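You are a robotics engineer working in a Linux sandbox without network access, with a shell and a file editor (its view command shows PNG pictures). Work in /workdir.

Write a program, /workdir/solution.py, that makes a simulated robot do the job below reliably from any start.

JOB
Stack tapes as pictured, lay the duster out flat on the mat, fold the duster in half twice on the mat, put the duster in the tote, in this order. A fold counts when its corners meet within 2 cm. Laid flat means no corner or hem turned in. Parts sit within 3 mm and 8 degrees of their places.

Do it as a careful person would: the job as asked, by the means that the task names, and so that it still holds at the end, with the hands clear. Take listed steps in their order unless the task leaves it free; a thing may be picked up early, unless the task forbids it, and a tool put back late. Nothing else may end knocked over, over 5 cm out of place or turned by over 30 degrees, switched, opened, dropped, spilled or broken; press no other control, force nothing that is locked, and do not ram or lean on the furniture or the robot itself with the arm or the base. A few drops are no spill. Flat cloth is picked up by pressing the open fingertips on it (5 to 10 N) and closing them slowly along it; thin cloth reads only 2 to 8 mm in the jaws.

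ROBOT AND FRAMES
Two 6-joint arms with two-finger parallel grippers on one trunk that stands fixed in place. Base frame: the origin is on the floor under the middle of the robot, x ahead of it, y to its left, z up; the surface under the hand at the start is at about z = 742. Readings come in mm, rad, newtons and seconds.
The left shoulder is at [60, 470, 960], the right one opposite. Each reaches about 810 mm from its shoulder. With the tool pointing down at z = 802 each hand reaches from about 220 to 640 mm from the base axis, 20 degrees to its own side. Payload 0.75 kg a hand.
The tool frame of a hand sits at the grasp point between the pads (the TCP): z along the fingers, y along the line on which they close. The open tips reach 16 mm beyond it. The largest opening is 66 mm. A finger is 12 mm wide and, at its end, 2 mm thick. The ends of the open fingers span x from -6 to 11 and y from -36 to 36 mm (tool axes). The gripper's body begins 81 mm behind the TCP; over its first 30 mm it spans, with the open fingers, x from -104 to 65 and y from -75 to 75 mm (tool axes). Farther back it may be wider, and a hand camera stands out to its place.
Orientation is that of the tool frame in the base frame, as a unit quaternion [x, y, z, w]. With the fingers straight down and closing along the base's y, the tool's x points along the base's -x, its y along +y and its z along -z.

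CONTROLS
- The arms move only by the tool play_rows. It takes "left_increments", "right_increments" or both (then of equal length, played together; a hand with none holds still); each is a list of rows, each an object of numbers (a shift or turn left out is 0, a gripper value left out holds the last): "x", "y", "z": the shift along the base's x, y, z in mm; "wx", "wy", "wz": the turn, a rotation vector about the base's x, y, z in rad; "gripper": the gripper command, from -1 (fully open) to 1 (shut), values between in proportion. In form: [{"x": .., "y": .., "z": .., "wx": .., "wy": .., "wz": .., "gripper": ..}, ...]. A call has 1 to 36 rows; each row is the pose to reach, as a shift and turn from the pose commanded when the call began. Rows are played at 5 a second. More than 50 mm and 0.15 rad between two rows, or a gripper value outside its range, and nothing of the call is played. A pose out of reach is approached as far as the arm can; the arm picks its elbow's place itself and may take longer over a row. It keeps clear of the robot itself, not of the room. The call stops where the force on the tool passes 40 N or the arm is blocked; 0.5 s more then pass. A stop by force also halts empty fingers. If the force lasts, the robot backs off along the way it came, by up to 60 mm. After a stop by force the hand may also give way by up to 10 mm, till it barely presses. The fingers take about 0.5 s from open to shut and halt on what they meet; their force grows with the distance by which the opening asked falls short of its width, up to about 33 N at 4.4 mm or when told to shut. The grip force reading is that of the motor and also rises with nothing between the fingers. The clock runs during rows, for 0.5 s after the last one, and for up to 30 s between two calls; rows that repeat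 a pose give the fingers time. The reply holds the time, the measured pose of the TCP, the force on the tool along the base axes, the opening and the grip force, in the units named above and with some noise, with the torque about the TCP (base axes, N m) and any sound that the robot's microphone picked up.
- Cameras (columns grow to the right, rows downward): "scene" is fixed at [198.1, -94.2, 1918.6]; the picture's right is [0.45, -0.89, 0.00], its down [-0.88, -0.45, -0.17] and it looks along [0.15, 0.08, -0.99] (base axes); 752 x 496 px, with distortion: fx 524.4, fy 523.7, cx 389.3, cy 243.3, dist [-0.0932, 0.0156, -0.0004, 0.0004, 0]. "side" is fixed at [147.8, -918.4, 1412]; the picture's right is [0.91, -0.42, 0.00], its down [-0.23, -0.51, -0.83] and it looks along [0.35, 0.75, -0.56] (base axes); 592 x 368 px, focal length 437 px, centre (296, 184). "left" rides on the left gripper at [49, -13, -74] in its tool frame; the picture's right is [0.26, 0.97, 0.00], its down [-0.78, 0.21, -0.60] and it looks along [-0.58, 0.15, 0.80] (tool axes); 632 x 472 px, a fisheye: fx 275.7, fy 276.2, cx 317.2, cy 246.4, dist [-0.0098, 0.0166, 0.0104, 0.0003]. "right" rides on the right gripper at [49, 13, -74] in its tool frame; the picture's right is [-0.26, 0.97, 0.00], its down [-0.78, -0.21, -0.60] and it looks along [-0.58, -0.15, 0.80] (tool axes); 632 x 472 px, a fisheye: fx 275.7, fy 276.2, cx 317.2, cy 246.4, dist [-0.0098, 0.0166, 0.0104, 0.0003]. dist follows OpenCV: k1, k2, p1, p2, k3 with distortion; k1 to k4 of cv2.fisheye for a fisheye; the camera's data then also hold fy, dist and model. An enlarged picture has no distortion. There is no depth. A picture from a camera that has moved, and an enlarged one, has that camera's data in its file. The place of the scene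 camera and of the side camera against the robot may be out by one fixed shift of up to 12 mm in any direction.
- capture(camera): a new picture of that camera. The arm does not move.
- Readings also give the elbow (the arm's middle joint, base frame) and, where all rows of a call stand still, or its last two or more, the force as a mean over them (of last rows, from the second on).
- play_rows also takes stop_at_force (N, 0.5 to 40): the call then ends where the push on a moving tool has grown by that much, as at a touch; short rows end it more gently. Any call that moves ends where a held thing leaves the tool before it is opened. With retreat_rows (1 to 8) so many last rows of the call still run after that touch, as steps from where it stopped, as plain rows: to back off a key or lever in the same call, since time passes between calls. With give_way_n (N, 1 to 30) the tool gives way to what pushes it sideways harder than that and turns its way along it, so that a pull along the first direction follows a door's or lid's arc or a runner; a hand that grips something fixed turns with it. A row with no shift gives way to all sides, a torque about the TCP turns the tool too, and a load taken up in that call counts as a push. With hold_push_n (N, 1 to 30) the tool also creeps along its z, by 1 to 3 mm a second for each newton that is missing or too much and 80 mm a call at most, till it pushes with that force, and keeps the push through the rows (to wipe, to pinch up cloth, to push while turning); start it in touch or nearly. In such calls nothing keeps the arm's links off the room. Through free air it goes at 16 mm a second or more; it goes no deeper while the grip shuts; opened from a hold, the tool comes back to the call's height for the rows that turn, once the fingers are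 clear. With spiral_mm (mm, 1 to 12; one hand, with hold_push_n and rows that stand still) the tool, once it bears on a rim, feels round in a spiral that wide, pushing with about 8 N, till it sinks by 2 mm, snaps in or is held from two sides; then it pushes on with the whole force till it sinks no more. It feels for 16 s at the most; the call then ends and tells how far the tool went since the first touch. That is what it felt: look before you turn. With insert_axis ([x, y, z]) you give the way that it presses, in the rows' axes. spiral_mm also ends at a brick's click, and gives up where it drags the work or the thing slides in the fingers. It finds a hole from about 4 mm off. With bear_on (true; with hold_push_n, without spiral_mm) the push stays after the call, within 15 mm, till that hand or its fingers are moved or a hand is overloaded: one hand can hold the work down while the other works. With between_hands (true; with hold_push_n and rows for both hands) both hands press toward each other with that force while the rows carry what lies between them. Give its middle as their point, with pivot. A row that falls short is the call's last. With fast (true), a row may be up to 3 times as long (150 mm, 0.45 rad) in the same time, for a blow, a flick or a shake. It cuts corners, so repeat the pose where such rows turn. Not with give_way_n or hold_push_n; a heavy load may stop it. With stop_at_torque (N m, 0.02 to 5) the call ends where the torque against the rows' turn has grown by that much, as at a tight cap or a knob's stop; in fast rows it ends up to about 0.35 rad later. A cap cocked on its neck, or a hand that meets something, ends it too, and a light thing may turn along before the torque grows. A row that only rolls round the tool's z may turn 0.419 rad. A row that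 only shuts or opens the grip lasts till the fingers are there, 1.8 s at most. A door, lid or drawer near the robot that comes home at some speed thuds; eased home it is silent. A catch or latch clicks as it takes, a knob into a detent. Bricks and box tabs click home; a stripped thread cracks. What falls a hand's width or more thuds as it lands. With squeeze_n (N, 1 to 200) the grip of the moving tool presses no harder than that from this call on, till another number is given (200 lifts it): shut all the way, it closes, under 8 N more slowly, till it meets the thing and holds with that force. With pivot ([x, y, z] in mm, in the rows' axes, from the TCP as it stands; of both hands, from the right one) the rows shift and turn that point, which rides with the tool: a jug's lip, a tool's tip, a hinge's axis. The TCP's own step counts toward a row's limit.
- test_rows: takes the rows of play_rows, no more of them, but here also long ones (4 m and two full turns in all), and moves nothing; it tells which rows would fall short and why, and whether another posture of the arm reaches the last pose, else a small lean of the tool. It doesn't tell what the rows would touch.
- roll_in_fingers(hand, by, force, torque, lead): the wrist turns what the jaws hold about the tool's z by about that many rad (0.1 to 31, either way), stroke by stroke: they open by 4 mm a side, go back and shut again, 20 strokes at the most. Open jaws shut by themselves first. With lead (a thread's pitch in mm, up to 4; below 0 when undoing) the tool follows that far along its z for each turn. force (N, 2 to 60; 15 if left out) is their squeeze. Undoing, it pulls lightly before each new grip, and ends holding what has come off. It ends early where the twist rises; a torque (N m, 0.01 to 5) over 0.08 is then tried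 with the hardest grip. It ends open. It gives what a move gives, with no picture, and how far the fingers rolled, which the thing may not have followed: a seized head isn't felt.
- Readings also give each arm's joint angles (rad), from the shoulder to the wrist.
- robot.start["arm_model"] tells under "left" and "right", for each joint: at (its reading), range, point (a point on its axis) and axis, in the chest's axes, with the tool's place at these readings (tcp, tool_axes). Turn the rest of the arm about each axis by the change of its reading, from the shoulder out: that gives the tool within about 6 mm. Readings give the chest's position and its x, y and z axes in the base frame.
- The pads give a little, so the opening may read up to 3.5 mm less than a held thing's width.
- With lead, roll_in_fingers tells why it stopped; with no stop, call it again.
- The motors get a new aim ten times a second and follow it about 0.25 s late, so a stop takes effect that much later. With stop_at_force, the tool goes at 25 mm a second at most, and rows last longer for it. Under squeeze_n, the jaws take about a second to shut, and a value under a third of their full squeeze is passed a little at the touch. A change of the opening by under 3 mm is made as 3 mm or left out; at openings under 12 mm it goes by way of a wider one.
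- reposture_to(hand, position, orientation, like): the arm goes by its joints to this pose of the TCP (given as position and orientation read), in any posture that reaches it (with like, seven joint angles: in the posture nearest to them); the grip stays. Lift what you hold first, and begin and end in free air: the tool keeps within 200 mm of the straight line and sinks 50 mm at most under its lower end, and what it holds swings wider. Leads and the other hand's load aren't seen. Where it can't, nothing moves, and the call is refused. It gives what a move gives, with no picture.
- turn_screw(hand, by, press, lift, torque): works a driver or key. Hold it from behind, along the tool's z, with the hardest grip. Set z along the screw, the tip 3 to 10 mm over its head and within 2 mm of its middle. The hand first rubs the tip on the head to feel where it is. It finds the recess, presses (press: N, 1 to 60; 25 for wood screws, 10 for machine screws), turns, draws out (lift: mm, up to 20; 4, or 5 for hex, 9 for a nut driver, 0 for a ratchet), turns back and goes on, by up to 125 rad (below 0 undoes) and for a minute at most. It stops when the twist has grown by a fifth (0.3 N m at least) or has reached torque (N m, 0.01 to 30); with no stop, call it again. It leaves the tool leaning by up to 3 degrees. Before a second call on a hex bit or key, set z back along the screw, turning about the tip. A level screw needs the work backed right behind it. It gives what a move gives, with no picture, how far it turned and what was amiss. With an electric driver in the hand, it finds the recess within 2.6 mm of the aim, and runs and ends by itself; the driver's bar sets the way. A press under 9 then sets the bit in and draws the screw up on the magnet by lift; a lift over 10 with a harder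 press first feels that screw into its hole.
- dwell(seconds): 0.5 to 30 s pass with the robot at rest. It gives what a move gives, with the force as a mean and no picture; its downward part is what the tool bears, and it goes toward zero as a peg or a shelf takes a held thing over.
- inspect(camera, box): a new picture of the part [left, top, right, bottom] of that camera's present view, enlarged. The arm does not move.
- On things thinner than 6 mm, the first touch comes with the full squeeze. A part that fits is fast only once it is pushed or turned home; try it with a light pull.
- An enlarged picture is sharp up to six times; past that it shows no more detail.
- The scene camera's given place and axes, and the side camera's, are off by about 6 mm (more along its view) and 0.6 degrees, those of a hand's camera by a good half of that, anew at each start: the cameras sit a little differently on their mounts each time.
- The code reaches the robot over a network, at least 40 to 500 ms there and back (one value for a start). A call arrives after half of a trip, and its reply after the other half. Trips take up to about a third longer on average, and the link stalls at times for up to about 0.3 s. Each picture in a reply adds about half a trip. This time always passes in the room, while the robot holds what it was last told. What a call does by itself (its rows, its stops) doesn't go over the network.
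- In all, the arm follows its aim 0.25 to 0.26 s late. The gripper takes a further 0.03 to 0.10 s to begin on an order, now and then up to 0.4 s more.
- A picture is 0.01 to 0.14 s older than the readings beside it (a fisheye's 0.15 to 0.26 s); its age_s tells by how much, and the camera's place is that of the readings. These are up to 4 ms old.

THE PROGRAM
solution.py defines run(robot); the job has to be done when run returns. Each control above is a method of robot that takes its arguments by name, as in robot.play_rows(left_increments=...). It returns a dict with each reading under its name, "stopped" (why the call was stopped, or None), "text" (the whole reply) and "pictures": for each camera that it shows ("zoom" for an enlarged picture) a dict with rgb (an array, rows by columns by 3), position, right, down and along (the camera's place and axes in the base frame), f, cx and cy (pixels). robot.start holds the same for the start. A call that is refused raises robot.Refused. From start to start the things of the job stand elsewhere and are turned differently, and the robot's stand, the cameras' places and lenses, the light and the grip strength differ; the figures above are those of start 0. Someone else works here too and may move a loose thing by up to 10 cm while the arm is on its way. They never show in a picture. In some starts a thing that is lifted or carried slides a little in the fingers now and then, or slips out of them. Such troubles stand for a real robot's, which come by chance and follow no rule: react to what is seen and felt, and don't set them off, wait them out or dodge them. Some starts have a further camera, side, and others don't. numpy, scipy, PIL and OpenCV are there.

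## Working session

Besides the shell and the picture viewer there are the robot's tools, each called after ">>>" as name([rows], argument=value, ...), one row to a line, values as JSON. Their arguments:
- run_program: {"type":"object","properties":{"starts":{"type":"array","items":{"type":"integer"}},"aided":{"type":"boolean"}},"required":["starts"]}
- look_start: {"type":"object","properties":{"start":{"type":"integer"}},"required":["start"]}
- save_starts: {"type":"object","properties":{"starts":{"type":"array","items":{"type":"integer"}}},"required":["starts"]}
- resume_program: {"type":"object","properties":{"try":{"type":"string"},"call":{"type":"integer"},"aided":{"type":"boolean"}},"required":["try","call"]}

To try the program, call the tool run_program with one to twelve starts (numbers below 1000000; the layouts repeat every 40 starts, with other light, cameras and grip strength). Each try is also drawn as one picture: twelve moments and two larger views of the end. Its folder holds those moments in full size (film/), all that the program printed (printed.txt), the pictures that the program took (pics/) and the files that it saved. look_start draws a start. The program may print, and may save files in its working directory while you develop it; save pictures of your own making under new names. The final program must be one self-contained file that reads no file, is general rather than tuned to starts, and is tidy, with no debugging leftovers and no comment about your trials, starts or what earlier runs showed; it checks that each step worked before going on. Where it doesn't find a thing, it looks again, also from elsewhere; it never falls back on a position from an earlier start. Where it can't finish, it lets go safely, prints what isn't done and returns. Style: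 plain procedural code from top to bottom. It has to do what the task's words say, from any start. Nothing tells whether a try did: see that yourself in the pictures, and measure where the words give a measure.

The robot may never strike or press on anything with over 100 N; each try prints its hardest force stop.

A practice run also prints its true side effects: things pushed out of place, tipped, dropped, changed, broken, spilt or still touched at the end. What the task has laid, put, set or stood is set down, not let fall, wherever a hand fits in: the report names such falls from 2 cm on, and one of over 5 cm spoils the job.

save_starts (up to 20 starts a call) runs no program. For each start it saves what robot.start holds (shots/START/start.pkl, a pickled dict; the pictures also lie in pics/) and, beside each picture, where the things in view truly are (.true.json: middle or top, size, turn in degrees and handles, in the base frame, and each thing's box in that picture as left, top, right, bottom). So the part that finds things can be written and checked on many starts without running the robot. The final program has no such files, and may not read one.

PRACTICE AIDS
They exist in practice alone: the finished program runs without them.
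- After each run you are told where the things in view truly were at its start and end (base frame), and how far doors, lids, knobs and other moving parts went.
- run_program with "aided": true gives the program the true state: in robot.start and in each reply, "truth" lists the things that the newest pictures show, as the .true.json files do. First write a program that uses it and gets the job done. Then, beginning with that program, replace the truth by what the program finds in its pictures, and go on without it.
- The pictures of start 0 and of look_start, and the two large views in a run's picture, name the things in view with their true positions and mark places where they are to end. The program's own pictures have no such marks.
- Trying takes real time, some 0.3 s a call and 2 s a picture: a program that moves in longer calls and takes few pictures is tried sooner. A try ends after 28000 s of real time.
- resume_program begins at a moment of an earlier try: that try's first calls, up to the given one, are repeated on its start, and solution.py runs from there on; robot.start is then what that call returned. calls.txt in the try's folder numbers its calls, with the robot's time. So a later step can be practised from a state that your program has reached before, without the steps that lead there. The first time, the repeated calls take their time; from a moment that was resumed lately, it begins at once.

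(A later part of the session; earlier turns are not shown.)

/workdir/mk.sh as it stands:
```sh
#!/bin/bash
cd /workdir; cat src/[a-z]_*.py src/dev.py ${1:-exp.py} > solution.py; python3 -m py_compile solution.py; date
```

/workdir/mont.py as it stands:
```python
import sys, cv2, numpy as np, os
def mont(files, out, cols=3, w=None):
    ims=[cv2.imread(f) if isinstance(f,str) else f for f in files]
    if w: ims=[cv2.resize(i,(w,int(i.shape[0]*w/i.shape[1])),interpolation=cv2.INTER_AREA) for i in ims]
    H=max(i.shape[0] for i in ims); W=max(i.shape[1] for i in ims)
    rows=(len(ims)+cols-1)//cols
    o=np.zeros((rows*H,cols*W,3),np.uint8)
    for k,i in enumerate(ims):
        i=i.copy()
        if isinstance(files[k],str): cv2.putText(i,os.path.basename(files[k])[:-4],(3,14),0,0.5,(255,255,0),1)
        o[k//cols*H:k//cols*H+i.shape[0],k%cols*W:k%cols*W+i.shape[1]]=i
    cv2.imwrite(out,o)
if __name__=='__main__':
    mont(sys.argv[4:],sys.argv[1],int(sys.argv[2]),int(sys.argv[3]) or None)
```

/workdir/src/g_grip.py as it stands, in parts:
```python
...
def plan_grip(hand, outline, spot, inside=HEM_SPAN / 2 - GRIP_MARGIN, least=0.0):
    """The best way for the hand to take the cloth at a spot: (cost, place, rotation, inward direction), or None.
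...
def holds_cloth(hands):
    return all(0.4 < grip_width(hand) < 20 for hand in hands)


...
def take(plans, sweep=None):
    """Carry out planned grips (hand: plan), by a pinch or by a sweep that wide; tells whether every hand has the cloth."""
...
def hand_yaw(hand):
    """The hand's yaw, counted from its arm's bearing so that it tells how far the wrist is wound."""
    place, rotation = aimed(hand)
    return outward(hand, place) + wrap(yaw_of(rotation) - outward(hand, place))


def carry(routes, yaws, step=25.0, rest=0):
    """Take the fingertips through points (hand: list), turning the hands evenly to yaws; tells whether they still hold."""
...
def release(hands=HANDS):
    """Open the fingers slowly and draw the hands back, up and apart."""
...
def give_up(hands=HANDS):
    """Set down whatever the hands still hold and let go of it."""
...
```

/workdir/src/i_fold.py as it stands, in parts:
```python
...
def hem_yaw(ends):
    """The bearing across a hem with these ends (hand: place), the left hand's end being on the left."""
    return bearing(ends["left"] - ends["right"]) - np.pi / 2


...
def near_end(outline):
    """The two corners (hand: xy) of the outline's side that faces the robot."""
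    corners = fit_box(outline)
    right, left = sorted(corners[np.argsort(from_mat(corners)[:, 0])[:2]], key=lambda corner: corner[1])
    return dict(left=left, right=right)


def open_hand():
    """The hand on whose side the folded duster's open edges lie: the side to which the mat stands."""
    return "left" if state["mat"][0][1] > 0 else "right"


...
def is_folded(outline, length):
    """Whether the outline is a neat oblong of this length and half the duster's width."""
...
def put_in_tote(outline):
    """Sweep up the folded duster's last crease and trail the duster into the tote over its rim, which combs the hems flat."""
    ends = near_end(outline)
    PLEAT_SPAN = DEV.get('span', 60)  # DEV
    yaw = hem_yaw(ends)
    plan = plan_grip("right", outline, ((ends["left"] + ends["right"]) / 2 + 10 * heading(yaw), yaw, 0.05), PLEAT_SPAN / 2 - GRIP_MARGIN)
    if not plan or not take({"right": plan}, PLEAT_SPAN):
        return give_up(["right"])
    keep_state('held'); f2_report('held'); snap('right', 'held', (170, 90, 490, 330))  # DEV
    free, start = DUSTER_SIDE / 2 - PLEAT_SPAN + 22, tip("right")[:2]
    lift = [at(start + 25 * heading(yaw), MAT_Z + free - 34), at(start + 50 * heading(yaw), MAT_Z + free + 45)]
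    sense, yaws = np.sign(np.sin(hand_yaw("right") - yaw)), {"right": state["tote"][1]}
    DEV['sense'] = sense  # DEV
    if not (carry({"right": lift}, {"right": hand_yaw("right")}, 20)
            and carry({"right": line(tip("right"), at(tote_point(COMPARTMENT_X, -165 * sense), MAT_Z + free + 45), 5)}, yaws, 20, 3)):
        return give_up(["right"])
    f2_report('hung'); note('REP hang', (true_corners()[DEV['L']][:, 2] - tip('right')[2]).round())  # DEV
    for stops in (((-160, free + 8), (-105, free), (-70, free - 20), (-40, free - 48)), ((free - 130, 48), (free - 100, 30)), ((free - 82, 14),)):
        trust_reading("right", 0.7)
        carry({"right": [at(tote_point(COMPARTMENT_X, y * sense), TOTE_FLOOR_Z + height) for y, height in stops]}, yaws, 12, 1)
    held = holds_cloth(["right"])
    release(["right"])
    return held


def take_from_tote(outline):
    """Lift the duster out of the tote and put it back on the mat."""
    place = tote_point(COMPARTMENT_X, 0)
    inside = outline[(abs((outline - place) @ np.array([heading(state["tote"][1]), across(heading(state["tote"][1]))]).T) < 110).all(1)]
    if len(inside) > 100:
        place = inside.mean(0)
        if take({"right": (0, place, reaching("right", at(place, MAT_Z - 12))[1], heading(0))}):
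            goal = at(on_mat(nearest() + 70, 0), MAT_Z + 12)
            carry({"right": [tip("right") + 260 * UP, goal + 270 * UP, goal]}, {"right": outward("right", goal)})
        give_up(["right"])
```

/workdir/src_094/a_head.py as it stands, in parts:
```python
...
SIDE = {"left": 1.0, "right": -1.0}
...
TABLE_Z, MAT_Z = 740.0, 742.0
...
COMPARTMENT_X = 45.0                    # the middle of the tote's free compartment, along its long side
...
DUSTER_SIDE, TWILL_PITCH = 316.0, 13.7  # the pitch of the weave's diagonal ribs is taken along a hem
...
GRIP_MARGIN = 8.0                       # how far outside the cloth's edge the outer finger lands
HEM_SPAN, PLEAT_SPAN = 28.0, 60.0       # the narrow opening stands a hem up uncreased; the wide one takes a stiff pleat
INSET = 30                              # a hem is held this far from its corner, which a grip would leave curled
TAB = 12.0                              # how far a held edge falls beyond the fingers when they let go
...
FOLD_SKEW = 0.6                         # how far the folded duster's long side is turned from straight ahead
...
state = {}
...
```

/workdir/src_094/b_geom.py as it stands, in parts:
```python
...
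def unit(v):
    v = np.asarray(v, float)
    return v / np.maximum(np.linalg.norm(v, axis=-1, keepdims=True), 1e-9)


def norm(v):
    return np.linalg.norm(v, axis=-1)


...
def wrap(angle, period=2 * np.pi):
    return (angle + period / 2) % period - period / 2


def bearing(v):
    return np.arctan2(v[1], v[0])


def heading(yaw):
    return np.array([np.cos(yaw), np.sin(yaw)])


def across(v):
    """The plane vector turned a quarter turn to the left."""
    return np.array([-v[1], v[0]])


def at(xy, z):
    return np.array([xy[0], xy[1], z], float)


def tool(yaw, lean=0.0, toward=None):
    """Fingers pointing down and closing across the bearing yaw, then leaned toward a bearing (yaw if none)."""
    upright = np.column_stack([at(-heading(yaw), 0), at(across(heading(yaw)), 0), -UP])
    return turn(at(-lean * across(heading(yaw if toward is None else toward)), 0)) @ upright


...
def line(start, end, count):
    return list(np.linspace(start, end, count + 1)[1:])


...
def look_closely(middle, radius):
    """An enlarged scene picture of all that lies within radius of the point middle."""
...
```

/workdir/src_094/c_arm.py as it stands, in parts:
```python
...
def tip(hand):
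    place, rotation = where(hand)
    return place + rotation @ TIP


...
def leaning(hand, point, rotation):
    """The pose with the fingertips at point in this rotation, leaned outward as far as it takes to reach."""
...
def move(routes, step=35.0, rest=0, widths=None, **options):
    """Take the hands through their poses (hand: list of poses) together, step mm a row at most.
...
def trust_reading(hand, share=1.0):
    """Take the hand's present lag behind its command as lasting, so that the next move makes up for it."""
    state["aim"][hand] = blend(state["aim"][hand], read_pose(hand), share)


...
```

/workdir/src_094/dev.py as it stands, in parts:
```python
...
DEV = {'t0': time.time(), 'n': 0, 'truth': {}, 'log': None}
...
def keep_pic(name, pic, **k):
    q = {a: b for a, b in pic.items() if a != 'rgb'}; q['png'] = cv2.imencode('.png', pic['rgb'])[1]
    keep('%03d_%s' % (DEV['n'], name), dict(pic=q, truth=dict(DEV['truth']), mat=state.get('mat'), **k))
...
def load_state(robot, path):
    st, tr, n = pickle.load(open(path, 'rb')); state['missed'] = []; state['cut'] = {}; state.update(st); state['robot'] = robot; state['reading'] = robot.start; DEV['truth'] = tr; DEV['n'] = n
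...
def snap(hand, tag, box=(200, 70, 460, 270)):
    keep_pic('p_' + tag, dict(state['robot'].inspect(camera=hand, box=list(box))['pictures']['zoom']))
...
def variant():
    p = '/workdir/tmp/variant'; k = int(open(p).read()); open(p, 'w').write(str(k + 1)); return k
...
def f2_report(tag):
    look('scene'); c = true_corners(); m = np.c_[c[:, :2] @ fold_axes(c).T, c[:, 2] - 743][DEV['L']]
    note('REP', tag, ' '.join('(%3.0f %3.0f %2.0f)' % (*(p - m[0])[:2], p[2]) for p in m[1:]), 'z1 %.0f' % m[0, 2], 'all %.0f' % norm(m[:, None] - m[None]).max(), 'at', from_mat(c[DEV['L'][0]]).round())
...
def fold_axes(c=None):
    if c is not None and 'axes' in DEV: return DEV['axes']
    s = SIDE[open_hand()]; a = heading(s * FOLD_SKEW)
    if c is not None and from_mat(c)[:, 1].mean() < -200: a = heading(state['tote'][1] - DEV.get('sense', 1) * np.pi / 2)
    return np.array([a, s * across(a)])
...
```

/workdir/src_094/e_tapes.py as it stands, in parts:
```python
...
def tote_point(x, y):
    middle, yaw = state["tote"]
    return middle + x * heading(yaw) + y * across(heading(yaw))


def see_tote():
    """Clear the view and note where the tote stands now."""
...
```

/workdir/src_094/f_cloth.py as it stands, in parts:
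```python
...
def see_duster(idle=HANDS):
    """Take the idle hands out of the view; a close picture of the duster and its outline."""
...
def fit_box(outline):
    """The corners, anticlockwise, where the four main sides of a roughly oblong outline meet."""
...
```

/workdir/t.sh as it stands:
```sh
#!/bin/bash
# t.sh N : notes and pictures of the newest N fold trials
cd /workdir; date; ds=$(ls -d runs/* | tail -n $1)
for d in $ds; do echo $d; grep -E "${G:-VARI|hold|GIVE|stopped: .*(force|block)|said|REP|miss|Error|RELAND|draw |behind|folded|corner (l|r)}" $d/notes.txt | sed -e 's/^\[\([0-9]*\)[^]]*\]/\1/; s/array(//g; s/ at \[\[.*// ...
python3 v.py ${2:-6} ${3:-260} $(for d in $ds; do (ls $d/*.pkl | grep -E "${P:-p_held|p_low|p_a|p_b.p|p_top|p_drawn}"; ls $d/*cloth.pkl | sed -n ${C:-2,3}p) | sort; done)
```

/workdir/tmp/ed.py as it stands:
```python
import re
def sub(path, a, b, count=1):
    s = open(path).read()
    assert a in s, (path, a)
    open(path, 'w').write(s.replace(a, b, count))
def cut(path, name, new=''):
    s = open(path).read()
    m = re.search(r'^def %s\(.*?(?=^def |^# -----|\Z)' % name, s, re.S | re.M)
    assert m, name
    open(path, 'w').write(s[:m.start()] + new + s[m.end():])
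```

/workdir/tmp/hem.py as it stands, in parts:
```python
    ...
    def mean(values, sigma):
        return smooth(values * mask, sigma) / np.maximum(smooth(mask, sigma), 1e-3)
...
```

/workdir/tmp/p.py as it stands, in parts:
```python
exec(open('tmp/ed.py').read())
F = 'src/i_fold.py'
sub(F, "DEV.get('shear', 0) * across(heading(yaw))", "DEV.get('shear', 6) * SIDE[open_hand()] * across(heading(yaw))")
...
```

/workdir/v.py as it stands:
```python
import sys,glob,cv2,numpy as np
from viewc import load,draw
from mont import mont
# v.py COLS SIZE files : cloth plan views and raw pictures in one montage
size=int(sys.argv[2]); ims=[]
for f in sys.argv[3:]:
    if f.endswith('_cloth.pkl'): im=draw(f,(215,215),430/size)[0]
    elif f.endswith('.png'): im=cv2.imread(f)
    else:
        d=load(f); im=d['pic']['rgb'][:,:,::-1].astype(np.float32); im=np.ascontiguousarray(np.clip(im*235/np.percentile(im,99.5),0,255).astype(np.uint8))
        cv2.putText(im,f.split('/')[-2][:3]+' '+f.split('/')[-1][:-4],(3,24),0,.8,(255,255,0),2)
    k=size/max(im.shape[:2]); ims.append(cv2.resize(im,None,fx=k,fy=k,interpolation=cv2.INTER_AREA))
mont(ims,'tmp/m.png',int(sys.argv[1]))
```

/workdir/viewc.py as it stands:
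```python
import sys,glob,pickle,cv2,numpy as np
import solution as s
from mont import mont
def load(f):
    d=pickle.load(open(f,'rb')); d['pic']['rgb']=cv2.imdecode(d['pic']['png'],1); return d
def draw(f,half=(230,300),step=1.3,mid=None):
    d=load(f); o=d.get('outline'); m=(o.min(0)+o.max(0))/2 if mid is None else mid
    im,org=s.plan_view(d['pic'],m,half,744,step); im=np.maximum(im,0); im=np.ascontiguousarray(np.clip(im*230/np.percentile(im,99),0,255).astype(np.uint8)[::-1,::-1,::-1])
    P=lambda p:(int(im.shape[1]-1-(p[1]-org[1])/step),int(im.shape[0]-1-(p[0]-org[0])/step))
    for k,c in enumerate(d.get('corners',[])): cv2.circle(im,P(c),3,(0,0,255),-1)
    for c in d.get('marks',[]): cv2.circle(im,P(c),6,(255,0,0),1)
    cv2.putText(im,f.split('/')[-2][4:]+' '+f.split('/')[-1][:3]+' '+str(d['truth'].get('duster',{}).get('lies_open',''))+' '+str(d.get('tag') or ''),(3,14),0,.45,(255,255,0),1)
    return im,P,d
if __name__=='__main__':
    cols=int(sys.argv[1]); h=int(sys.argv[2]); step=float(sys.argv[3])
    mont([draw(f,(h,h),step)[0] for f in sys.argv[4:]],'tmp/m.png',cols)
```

View /workdir/tmp/m.png

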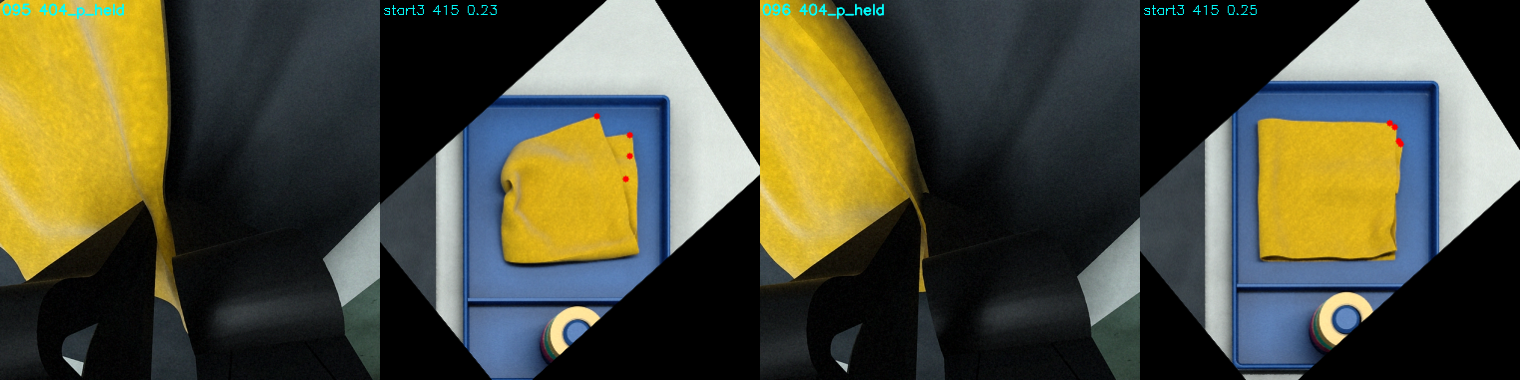

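```bash
cd /workdir; for d in runs/095_start3 runs/096_start3 runs/089_start3; do grep -E "near|bed|swept|lifted|take" $d/notes.txt | cut -c1-200; done; ls runs/096_start3/ runs/096_start3/film; python3 v.py 3 600 runs/096_start3/*p_held.pkl runs/096_start3/*cloth.pkl
```

```text
[384 621s 1468r] take {'right': ([-89.0, -72.0], 32, 0.0)} 40
[388 630s 1481r] near [0.1 0.2 4.8] right tip [384.9 -39.5 746.8] lag [0.1 0.3 3.7] [-0.2 -0.2 -0.1] F [-4.0, -5.7, 6.8] w 39.7 gf 0.1
[391 635s 1506r] bed {'right': ([3.1, -3.2, -3.7], 747.78, 745.25)}
[393 637s 1517r] bed {'right': ([-0.5, -6.9, -3.7], 746.68, 746.68)}
[400 646s 1574r] swept {'right': '-0/1/0 -3/1/0 -4/1/-0 4/1/0 1/1/0 0/2/1'}
[402 649s 1592r] lifted right tip [395.4 -31.2 775.6] lag [0. 0. 0.] [ 0. -0.  0.] F [0.4, 1.0, -5.5] w 6.7 gf 27.7
[384 621s 7r] take {'right': ([-92.0, -74.0], 32, 0.0)} 32
[388 630s 19r] near [1.2 0.6 4.7] right tip [383.5 -40.5 746.7] lag [1.2 0.7 3.7] [-0.2 -0.1  0.2] F [-4.7, -6.8, 6.6] w 31.7 gf 0.1
[391 635s 40r] bed {'right': ([3.6, -3.2, -3.8], 747.63, 745.44)}
[393 637s 52r] bed {'right': ([-0.7, -7.0, -4.6], 746.59, 746.18)}
[400 647s 87r] swept {'right': '-1/-0/-0 -3/-0/-0 1/1/-0 0/1/0 -1/2/0 -4/2/-0'}
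[402 650s 98r] lifted right tip [396.8 -37.1 773.2] lag [ 0. -0.  0.] [ 0. -0. -0.] F [1.8, 2.4, -5.6] w 3.4 gf 27.1
[384 621s 4r] take {'right': ([-81.0, -67.0], 32, 0.0)} 60
[388 630s 15r] near [ 0.1 -0.5  4.6] right tip [393.4 -34.7 746.6] lag [ 0.1 -0.4  3.5] [-0.1 -0.2 -0. ] F [-2.7, -4.0, 7.6] w 59.7 gf 0.1
[391 635s 29r] bed {'right': ([3.4, -3.1, -2.6], 748.47, 745.56)}
[393 637s 37r] bed {'right': ([0.3, -5.6, -2.4], 746.92, 747.13)}
[401 648s 82r] swept {'right': '-2/1/0 2/1/-0 -2/1/0 -1/2/0 -3/2/0 -1/2/1'}
[403 651s 96r] lifted right tip [418.3 -26.9 767.3] lag [0. 0. 0.] [ 0. -0. -0.] F [0.6, 1.0, -4.9] w 6.8 gf 18.7
runs/096_start3/:
383_cloth.pkl
383_state.pkl
402_held.pkl
404_p_held.pkl
415_cloth.pkl
415_state.pkl
calls.txt
film
film.png
notes.txt
pics
printed.txt
solution.py

runs/096_start3/film:
00_621s.png
01_621s.png
02_621s.png
03_621s.png
04_622s.png
05_650s.png
06_650s.png
07_659s.png
08_674s.png
09_675s.png
10_675s.png
11_675s.png
```

View /workdir/tmp/m.png

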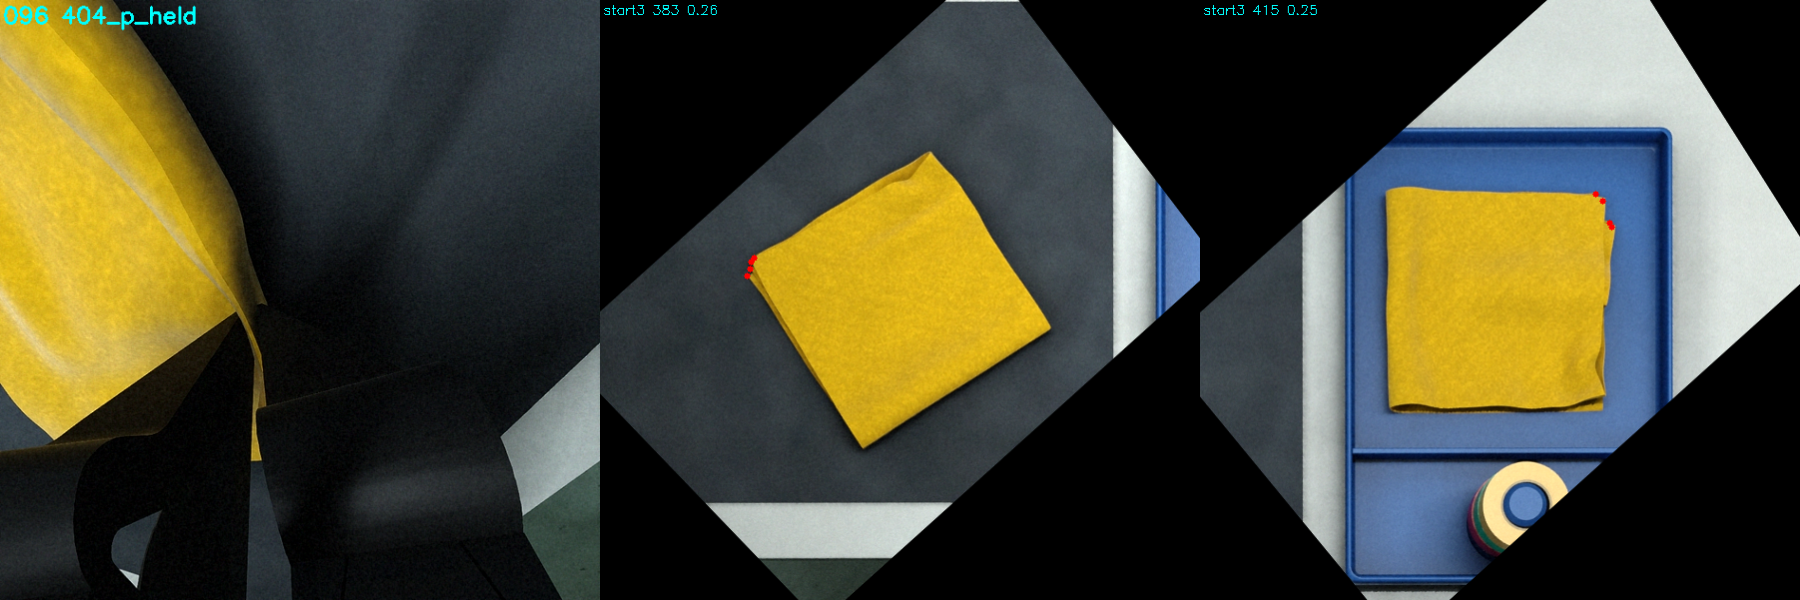

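```bash
cd /workdir; cat > tmp/new_tote.py <<'EOF'
def take_crease(outline, facing):
    """The right hand stands up the side of the folded duster that faces nearest to a bearing; that side's own bearing, or None."""
    corners = fit_box(outline)
    middles = (corners + np.roll(corners, -1, 0)) / 2
    side = np.argmax((middles - corners.mean(0)) @ heading(facing))
    inward = across(unit(corners[(side + 1) % 4] - corners[side]))
    plan = plan_grip("right", outline, (middles[side] + 10 * inward, bearing(inward), 0.05), CREASE_SPAN / 2 - GRIP_MARGIN)
    if plan and take({"right": plan}, CREASE_SPAN):
        f2_report('held')  # DEV
        return bearing(-inward)
    give_up(["right"])
    return None


def tow(stops, turned, step=12.0):
    """Take the right hand's fingertips through stops, turning the hand by so much; tells whether it still has the duster."""
    trust_reading("right", 0.7)
    return carry({"right": stops}, {"right": hand_yaw("right") + turned}, step, 1)


def swing_round(facing):
    """Swing the duster round on the mat by its held crease, until that faces the tote's compartment; the bearing reached."""
    pivot = tip("right")[:2] - TOW_LENGTH * heading(facing)
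    turned = (bearing(tote_point(COMPARTMENT_X, 0) - pivot) - facing + 1) % (2 * np.pi) - 1
    stops = []
    for yaw in line(facing, facing + turned, 12):
        pivot = pivot + DEV.get('fwd', 1.3) * abs(turned) * heading(yaw)
        stops.append(at(pivot + TOW_LENGTH * heading(yaw), MAT_Z + DEV.get('h1', 18)))
    tow(stops, turned)
    tow([at(stops[-1][:2] + 6 * heading(yaw), MAT_Z + 12)], 0)
    f2_report('swung')  # DEV
    release(["right"])
    return yaw


def draw_in(facing):
    """Draw the duster by its held crease over the tote's rim, and lay the crease down; the bearing in which it faces then."""
    start, square = tip("right")[:2], state["tote"][1] - np.pi / 2
    end = tote_point(COMPARTMENT_X, -DUSTER_SIDE / 4 + 20)
    way, height = heading(square), DEV.get('h2', 62)
    turned = wrap(square - facing)
    tow([at(start - 12 * heading(facing), MAT_Z + height)], 0)
    snap('right', 'held', (100, 60, 560, 400)); keep_pic('p_a', look_closely(tip('right'), 200))  # DEV
    tow([at(end - 150 * way, MAT_Z + height), at(end - 50 * way, MAT_Z + height)], turned)
    f2_report('rim'); keep_pic('p_a', look_closely(tip('right'), 200))  # DEV
    tow([at(end - 15 * way, MAT_Z + 35)], 0)
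    tow([at(end, MAT_Z + 15)], 0)
    release(["right"])
    return square


EOF
cat > tmp/e1.py <<'EOF'
exec(open('tmp/ed.py').read())
p='src/i_fold.py'
sub(p,'def take_from_tote(', open('tmp/new_tote.py').read()+'def take_from_tote(')
sub('src/a_head.py','INSET = 30 ','CREASE_SPAN, TOW_LENGTH = 32.0, 115.0\nINSET = 30 ')
s=open('src/dev.py').read()
s=s.replace("""    if c is not None and 'axes' in DEV: return DEV['axes']""","""    if c is not None and 'facing' in DEV: a = -heading(DEV['facing']); return np.array([a, SIDE[open_hand()] * across(a)])""")
open('src/dev.py','w').write(s)
sub(p,"    f2_report('swung')  # DEV","    DEV['facing'] = yaw; f2_report('swung')  # DEV")
sub(p,"    f2_report('rim');","    DEV['facing'] = square; f2_report('rim');")
EOF
python3 tmp/e1.py
cat > exp.py <<'EOF'
@guarded
def run(robot):
    k = variant()
    load_state(robot, '/workdir/runs/083_start3/380_state.pkl'); DEV['L'] = [3, 0, 1, 2]
    see_tote(); o = see_duster()[1]; f2_report('F2')
    f = swing_round(take_crease(o, hem_yaw(near_end(o)) + np.pi))
    o = see_duster()[1]; f2_report('turned'); is_folded(o, DUSTER_SIDE / 2)
    draw_in(take_crease(o, f))
    o = see_duster()[1]; f2_report('END'); is_folded(o, DUSTER_SIDE / 2)
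EOF
echo 0 > tmp/variant; ./mk.sh; python3 chk.py
```

```text
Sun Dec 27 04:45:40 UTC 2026
```

>>> resume_program(try="083_start3", call=380, aided=true)

```text
start 3: the program ran to its end; ended at 716 s after 65 calls; force stops 0; side effects: none; picture: runs/097_start3/film.png
truly, at the start (base frame, mm): black tape roll middle [424.0, 278.0, 749.0], turned 124.0 degrees; red tape roll middle [339.0, 471.0, 749.0], turned -166.0 degrees; green tape roll middle [475.0, 504.0, 749.0], turned 110.0 degrees; yellow tape roll middle [316.0, 306.0, 749.0], turned 169.0 degrees; duster middle [578.0, 340.0, 758.0], its own corners [[629.0, 381.0, 741.0], [667.0, 300.0, 755.0], [513.0, 340.0, 741.0], [504.0, 439.0, 741.0]], 25% lying open; mat top [468.0, 32.0, 742.0], turned -90.0 degrees; tote top [513.0, -303.0, 744.0], turned -90.0 degrees; tote middle [468.0, -303.0, 782.0], turned -90.0 degrees
truly, at the end (base frame, mm): black tape roll middle [351.0, -304.0, 753.0], turned 63.0 degrees; red tape roll middle [353.0, -302.0, 772.0], turned 105.0 degrees; green tape roll middle [353.0, -303.0, 791.0], turned 16.0 degrees; yellow tape roll middle [352.0, -304.0, 810.0], turned 111.0 degrees; duster middle [523.0, -289.0, 754.0], its own corners [[442.0, -229.0, 747.0], [449.0, -224.0, 749.0], [445.0, -236.0, 752.0], [441.0, -233.0, 745.0]], 22% lying open; mat top [468.0, 32.0, 742.0], turned -90.0 degrees; tote top [513.0, -303.0, 744.0], turned -90.0 degrees; wire hank middle [345.0, -781.0, 753.0], turned 90.0 degrees; wire hank middle [433.0, -824.0, 753.0], turned 90.0 degrees; wire hank middle [331.0, -868.0, 753.0], turned 90.0 degrees; tote middle [468.0, -303.0, 782.0], turned -90.0 degrees; wire hank middle [438.0, -923.0, 753.0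], turned 90.0 degrees
```

```bash
cd /workdir; G="REP|GIVE|lifted|Error|said|stopped|folded" P="p_held|p_a" C=2,3 ./t.sh 1 5 380
```

```text
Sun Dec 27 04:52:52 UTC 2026
runs/097_start3
384 REP F2 (  3  -4  2) (  8 -11  4) (  7  -8  6) z1 0 all 14 at [-18.  72.]
402 lifted right tip [391.3 -39.4 768.4] lag [-0. -0.  0.] [ 0. -0.  0.] F [2.6, 3.5, -5.6] w 7.2 gf 30.2
403 REP held (  3  -4  3) (  7 -11  3) (  2  -8  6) z1 0 all 13 at [-20.  71.]
406 REP swung (  3  -4  3) (  5 -13  3) ( -1  -9  6) z1 0 all 15 at [-62.  -8.]
412 REP turned (  3  -3  3) (  6 -13  4) ( -1  -8  7) z1 0 all 14 at [-62.  -8.]
412 folded? open 0.182 sides [102.1 149.1 143.4 161.9] gaps [ 2.6  2.2 27.1  8.9] stray 17.3
430 lifted right tip [ 455.5 -106.1  769.8] lag [-0.  0.  0.] [-0. -0.  0.] F [0.0, 0.7, -4.8] w 7.2 gf 30.7
431 REP held (  4  -2  2) (  8 -12  5) (  1  -7  7) z1 0 all 15 at [-62.  -8.]
436 REP rim (  2   0  9) (  7  -6 16) ( -5  -3 12) z1 4 all 15 at [ -37. -232.]
445 REP END (  4  -1  4) (  9  -8  6) ( -3  -4  9) z1 2 all 13 at [ -27. -265.]
445 folded? open 0.218 sides [161.   91.  188.2 197.1] gaps [ 4.1  2.4  7.  38.5] stray 19.9
```

View /workdir/tmp/m.png

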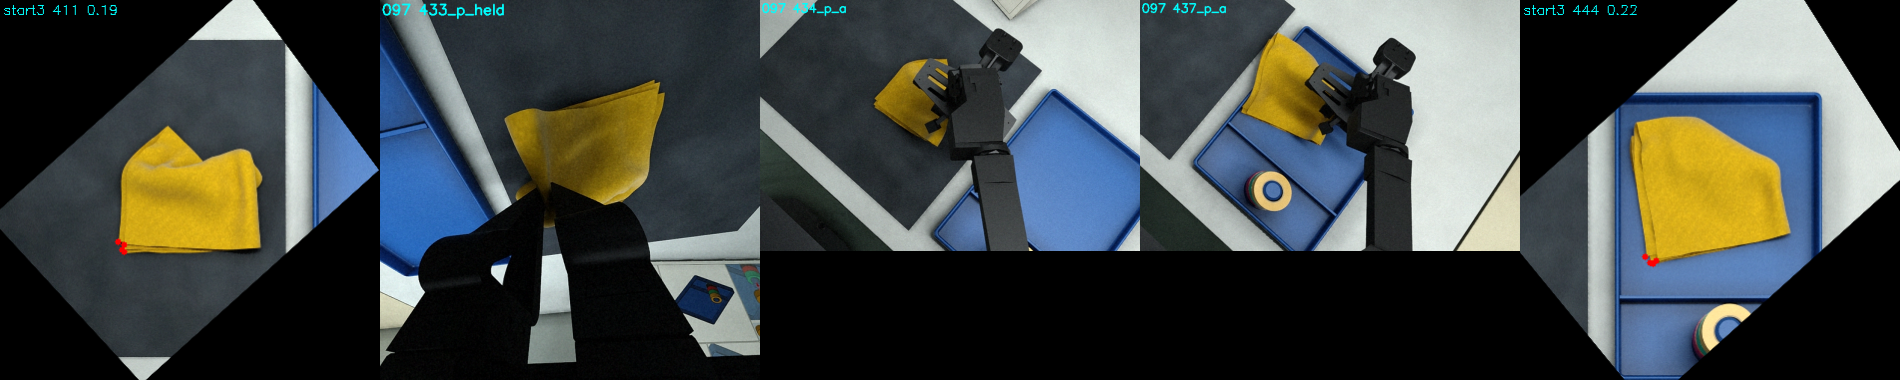

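```bash
cd /workdir; cat > tmp/new_tote.py <<'EOF'
def tow_into_tote(outline):
    """Stand up the folded duster's side that faces the tote and draw the duster by it over the rim.

    Its layers keep their places, as they would not if it hung free."""
    corners, square = fit_box(outline), state["tote"][1] - np.pi / 2
    middles = (corners + np.roll(corners, -1, 0)) / 2
    side = np.argmax((middles - corners.mean(0)) @ heading(SIDE[open_hand()] * FOLD_SKEW - np.pi / 2))
    inward = across(unit(corners[(side + 1) % 4] - corners[side]))
    plan = plan_grip("right", outline, (middles[side] + 10 * inward, bearing(inward), 0.05))
    if not plan or not take({"right": plan}, HEM_SPAN):
        return give_up(["right"])
    f2_report('held')  # DEV
    start, twist = tip("right")[:2], hand_yaw("right") - bearing(-inward)
    pivot = start + TOW_LENGTH * inward
    height = DEV.get('h2', 58)
    stages = ([at(start + 8 * inward, MAT_Z + height)],
              [at(tote_point(COMPARTMENT_X, 110), MAT_Z + height), at(tote_point(COMPARTMENT_X, -12), MAT_Z + height)],
              [at(tote_point(COMPARTMENT_X, -45), MAT_Z + 35)], [at(tote_point(COMPARTMENT_X, -60), MAT_Z + 15)])
    point = tip("right")
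    for stops in stages:
        poses = []
        for stop in stops:
            for point in line(point, stop, int(norm(stop - point) / 11) + 1):
                pivot = point[:2] + TOW_LENGTH * unit(pivot - point[:2]) if norm(pivot - point[:2]) > TOW_LENGTH else pivot
                poses.append(leaning("right", point, tool(bearing(point[:2] - pivot) + twist)))
        trust_reading("right", 0.7)
        move({"right": poses}, 12, 1)
        if stops is stages[0]: snap('right', 'held', (100, 60, 560, 400))  # DEV
        if stops is stages[1]: DEV['facing'] = square + (0 if SIDE[open_hand()] else 0) - SIDE[open_hand()] * np.pi / 2; f2_report('rim'); keep_pic('p_a', look_closely(tip('right'), 200))  # DEV
    held = holds_cloth(["right"])
    release(["right"])
    return held


EOF
cat > tmp/e1.py <<'EOF'
exec(open('tmp/ed.py').read())
p='src/i_fold.py'
for f in ('take_crease','tow','swing_round'): cut(p,f)
cut(p,'draw_in',open('tmp/new_tote.py').read())
sub(p,'''((ends["left"] + ends["right"]) / 2 + 10 * heading(yaw), yaw, 0.05), PLEAT_SPAN''','''((ends["left"] + ends["right"]) / 2 + 10 * heading(yaw) + DEV.get('off', 0) * SIDE[open_hand()] * across(heading(yaw)), yaw, 0.05), PLEAT_SPAN''')
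EOF
python3 tmp/e1.py
cat > exp.py <<'EOF'
@guarded
def run(robot):
    k = variant()
    load_state(robot, '/workdir/runs/083_start3/380_state.pkl'); DEV['L'] = [3, 0, 1, 2]
    see_tote(); o = see_duster()[1]; f2_report('F2')
    if k == 0: tow_into_tote(o)
    else: DEV['span'] = 28; DEV['off'] = 30; put_in_tote(o)
    o = see_duster()[1]; f2_report('END'); is_folded(o, DUSTER_SIDE / 2)
EOF
echo 0 > tmp/variant; ./mk.sh; python3 chk.py
```

```text
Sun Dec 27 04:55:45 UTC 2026
```

>>> resume_program(try="083_start3", call=380, aided=true)

```text
start 3: the program ran to its end; ended at 669 s after 36 calls; force stops 0; side effects: none; picture: runs/098_start3/film.png
truly, at the start (base frame, mm): black tape roll middle [424.0, 278.0, 749.0], turned 124.0 degrees; red tape roll middle [339.0, 471.0, 749.0], turned -166.0 degrees; green tape roll middle [475.0, 504.0, 749.0], turned 110.0 degrees; yellow tape roll middle [316.0, 306.0, 749.0], turned 169.0 degrees; duster middle [578.0, 340.0, 758.0], its own corners [[629.0, 381.0, 741.0], [667.0, 300.0, 755.0], [513.0, 340.0, 741.0], [504.0, 439.0, 741.0]], 25% lying open; mat top [468.0, 32.0, 742.0], turned -90.0 degrees; tote top [513.0, -303.0, 744.0], turned -90.0 degrees; tote middle [468.0, -303.0, 782.0], turned -90.0 degrees
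truly, at the end (base frame, mm): black tape roll middle [351.0, -304.0, 753.0], turned 63.0 degrees; red tape roll middle [353.0, -302.0, 772.0], turned 105.0 degrees; green tape roll middle [353.0, -303.0, 791.0], turned 16.0 degrees; yellow tape roll middle [352.0, -304.0, 810.0], turned 111.0 degrees; duster middle [509.0, -247.0, 757.0], its own corners [[497.0, -111.0, 743.0], [566.0, -210.0, 745.0], [565.0, -209.0, 746.0], [519.0, -111.0, 743.0]], 26% lying open; mat top [468.0, 32.0, 742.0], turned -90.0 degrees; tote top [513.0, -303.0, 744.0], turned -90.0 degrees; wire hank middle [345.0, -781.0, 753.0], turned 90.0 degrees; wire hank middle [433.0, -824.0, 753.0], turned 90.0 degrees; wire hank middle [331.0, -868.0, 753.0], turned 90.0 degrees; tote middle [468.0, -303.0, 782.0], turned -90.0 degrees; wire hank middle [438.0, -923.0, 753.0], turned 90.0 degrees
```

>>> resume_program(try="083_start3", call=380, aided=true)

```text
start 3: the program ran to its end; ended at 676 s after 36 calls; force stops 0; side effects: none; picture: runs/099_start3/film.png
truly, at the start (base frame, mm): black tape roll middle [424.0, 278.0, 749.0], turned 124.0 degrees; red tape roll middle [339.0, 471.0, 749.0], turned -166.0 degrees; green tape roll middle [475.0, 504.0, 749.0], turned 110.0 degrees; yellow tape roll middle [316.0, 306.0, 749.0], turned 169.0 degrees; duster middle [578.0, 340.0, 758.0], its own corners [[629.0, 381.0, 741.0], [667.0, 300.0, 755.0], [513.0, 340.0, 741.0], [504.0, 439.0, 741.0]], 25% lying open; mat top [468.0, 32.0, 742.0], turned -90.0 degrees; tote top [513.0, -303.0, 744.0], turned -90.0 degrees; tote middle [468.0, -303.0, 782.0], turned -90.0 degrees
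truly, at the end (base frame, mm): black tape roll middle [351.0, -304.0, 753.0], turned 63.0 degrees; red tape roll middle [353.0, -302.0, 772.0], turned 105.0 degrees; green tape roll middle [353.0, -303.0, 791.0], turned 16.0 degrees; yellow tape roll middle [352.0, -304.0, 810.0], turned 111.0 degrees; duster middle [489.0, -302.0, 751.0], its own corners [[573.0, -366.0, 745.0], [556.0, -373.0, 747.0], [570.0, -373.0, 745.0], [557.0, -370.0, 745.0]], 25% lying open; mat top [468.0, 32.0, 742.0], turned -90.0 degrees; tote top [513.0, -303.0, 744.0], turned -90.0 degrees; wire hank middle [345.0, -781.0, 753.0], turned 90.0 degrees; wire hank middle [433.0, -824.0, 753.0], turned 90.0 degrees; wire hank middle [331.0, -868.0, 753.0], turned 90.0 degrees; tote middle [468.0, -303.0, 782.0], turned -90.0 degrees; wire hank middle [438.0, -923.0, 753.0], turned 90.0 degrees
```

```bash
cd /workdir; G="REP|GIVE|lifted|Error|said|stopped|folded|take" P="p_held|p_a" C=2,3 ./t.sh 2 5 380
```

```text
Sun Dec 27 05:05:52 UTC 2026
runs/098_start3
384 REP F2 (  3  -4  2) (  8 -11  4) (  7  -8  6) z1 0 all 14 at [-18.  72.]
384 take {'right': ([7.0, -98.0], 122, 0.08)} 28.0
402 lifted right tip [465.6 -55.8 766.2] lag [0. 0. 0.] [-0. -0. -0.] F [3.5, 3.6, -4.8] w 1.7 gf 33.6
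403 REP held (  3  -4  3) (  6 -13  3) (  3 -11  6) z1 0 all 14 at [-18.  72.]
407 REP rim (-22  -3  0) ( 49 -111 10) ( 48 -110 11) z1 0 all 130 at [ 44. -91.]
416 REP END (-22  -0  0) ( 47 -99  2) ( 46 -98  3) z1 0 all 121 at [  51. -143.]
416 folded? open 0.241 sides [237.3 110.7 274.4  91.4] gaps [ 6.   7.8 11.8 29.7] stray 24.3
runs/099_start3
384 REP F2 (  3  -4  2) (  8 -11  4) (  7  -8  6) z1 0 all 14 at [-18.  72.]
384 take {'right': ([-110.0, -49.0], 32, 0.0)} 28
400 stopped: stopped in row 3 (right hand): the held thing left the tool; the commanded pose is now the measured one
402 lifted right tip [371.9 -11.9 775.2] lag [0. 0. 0.] [-0. -0.  0.] F [0.6, 0.6, -5.9] w 3.6 gf 33.3
403 REP held (  4  -4  2) (  8 -11  3) (  7  -9  5) z1 0 all 14 at [-24.  69.]
407 REP hung (  9  11 69) ( 26   1 69) ( 37  19 75) z1 71 all 42 at [  87. -485.]
407 REP hang [-144. -146. -146. -140.]
416 REP END ( -4  16  2) (  3  -1  4) (  3  13  2) z1 2 all 18 at [  89. -402.]
416 folded? open 0.241 sides [156.4 153.1 156.8 157.6] gaps [3.5 7.1 3.3 4.5] stray 5.2
```

View /workdir/tmp/m.png

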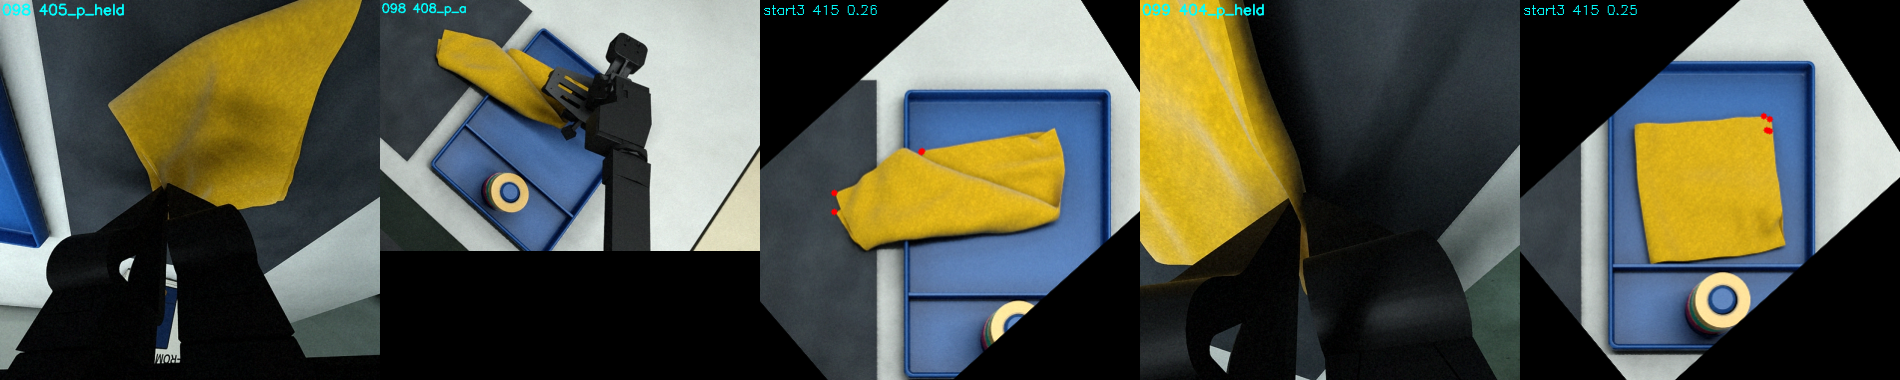

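```bash
cd /workdir; ls -d src_*; last=""; for d in $(ls -d runs/0[3-9]*_start* | awk -F_ '!s[$1]++'); do t=$(grep -A1 -E "^def fold_again|^def fold_twice|^def second_fold" $d/solution.py | tail -1 | cut -c1-170); if [ "$t" != "$last" ]; then echo "$d $t"; last="$t"; fi; done
```

```text
src_046
src_061
src_067
src_080
src_084
src_094
runs/044_start0     """Draw the oblong nearer by its near end, then turn that end over onto the other."""
runs/067_start0     """Draw the oblong nearer by its near end, then turn that end over onto the other; the open corner below."""
runs/076_start3     """Draw the oblong nearer by its near end, then turn that end over onto the other; the open corner below, or None."""
runs/082_start3     """Sweep up the oblong's near end, hang it up and lay it down doubled over; the corners of the lower half, or None."""
runs/083_start3     """Draw the oblong nearer by its near end, then turn that end over onto the other; the open corner below, or None."""
runs/094_start42     """Draw the oblong nearer by its near end, then turn that end over onto the other; the corners below, or False."""
```

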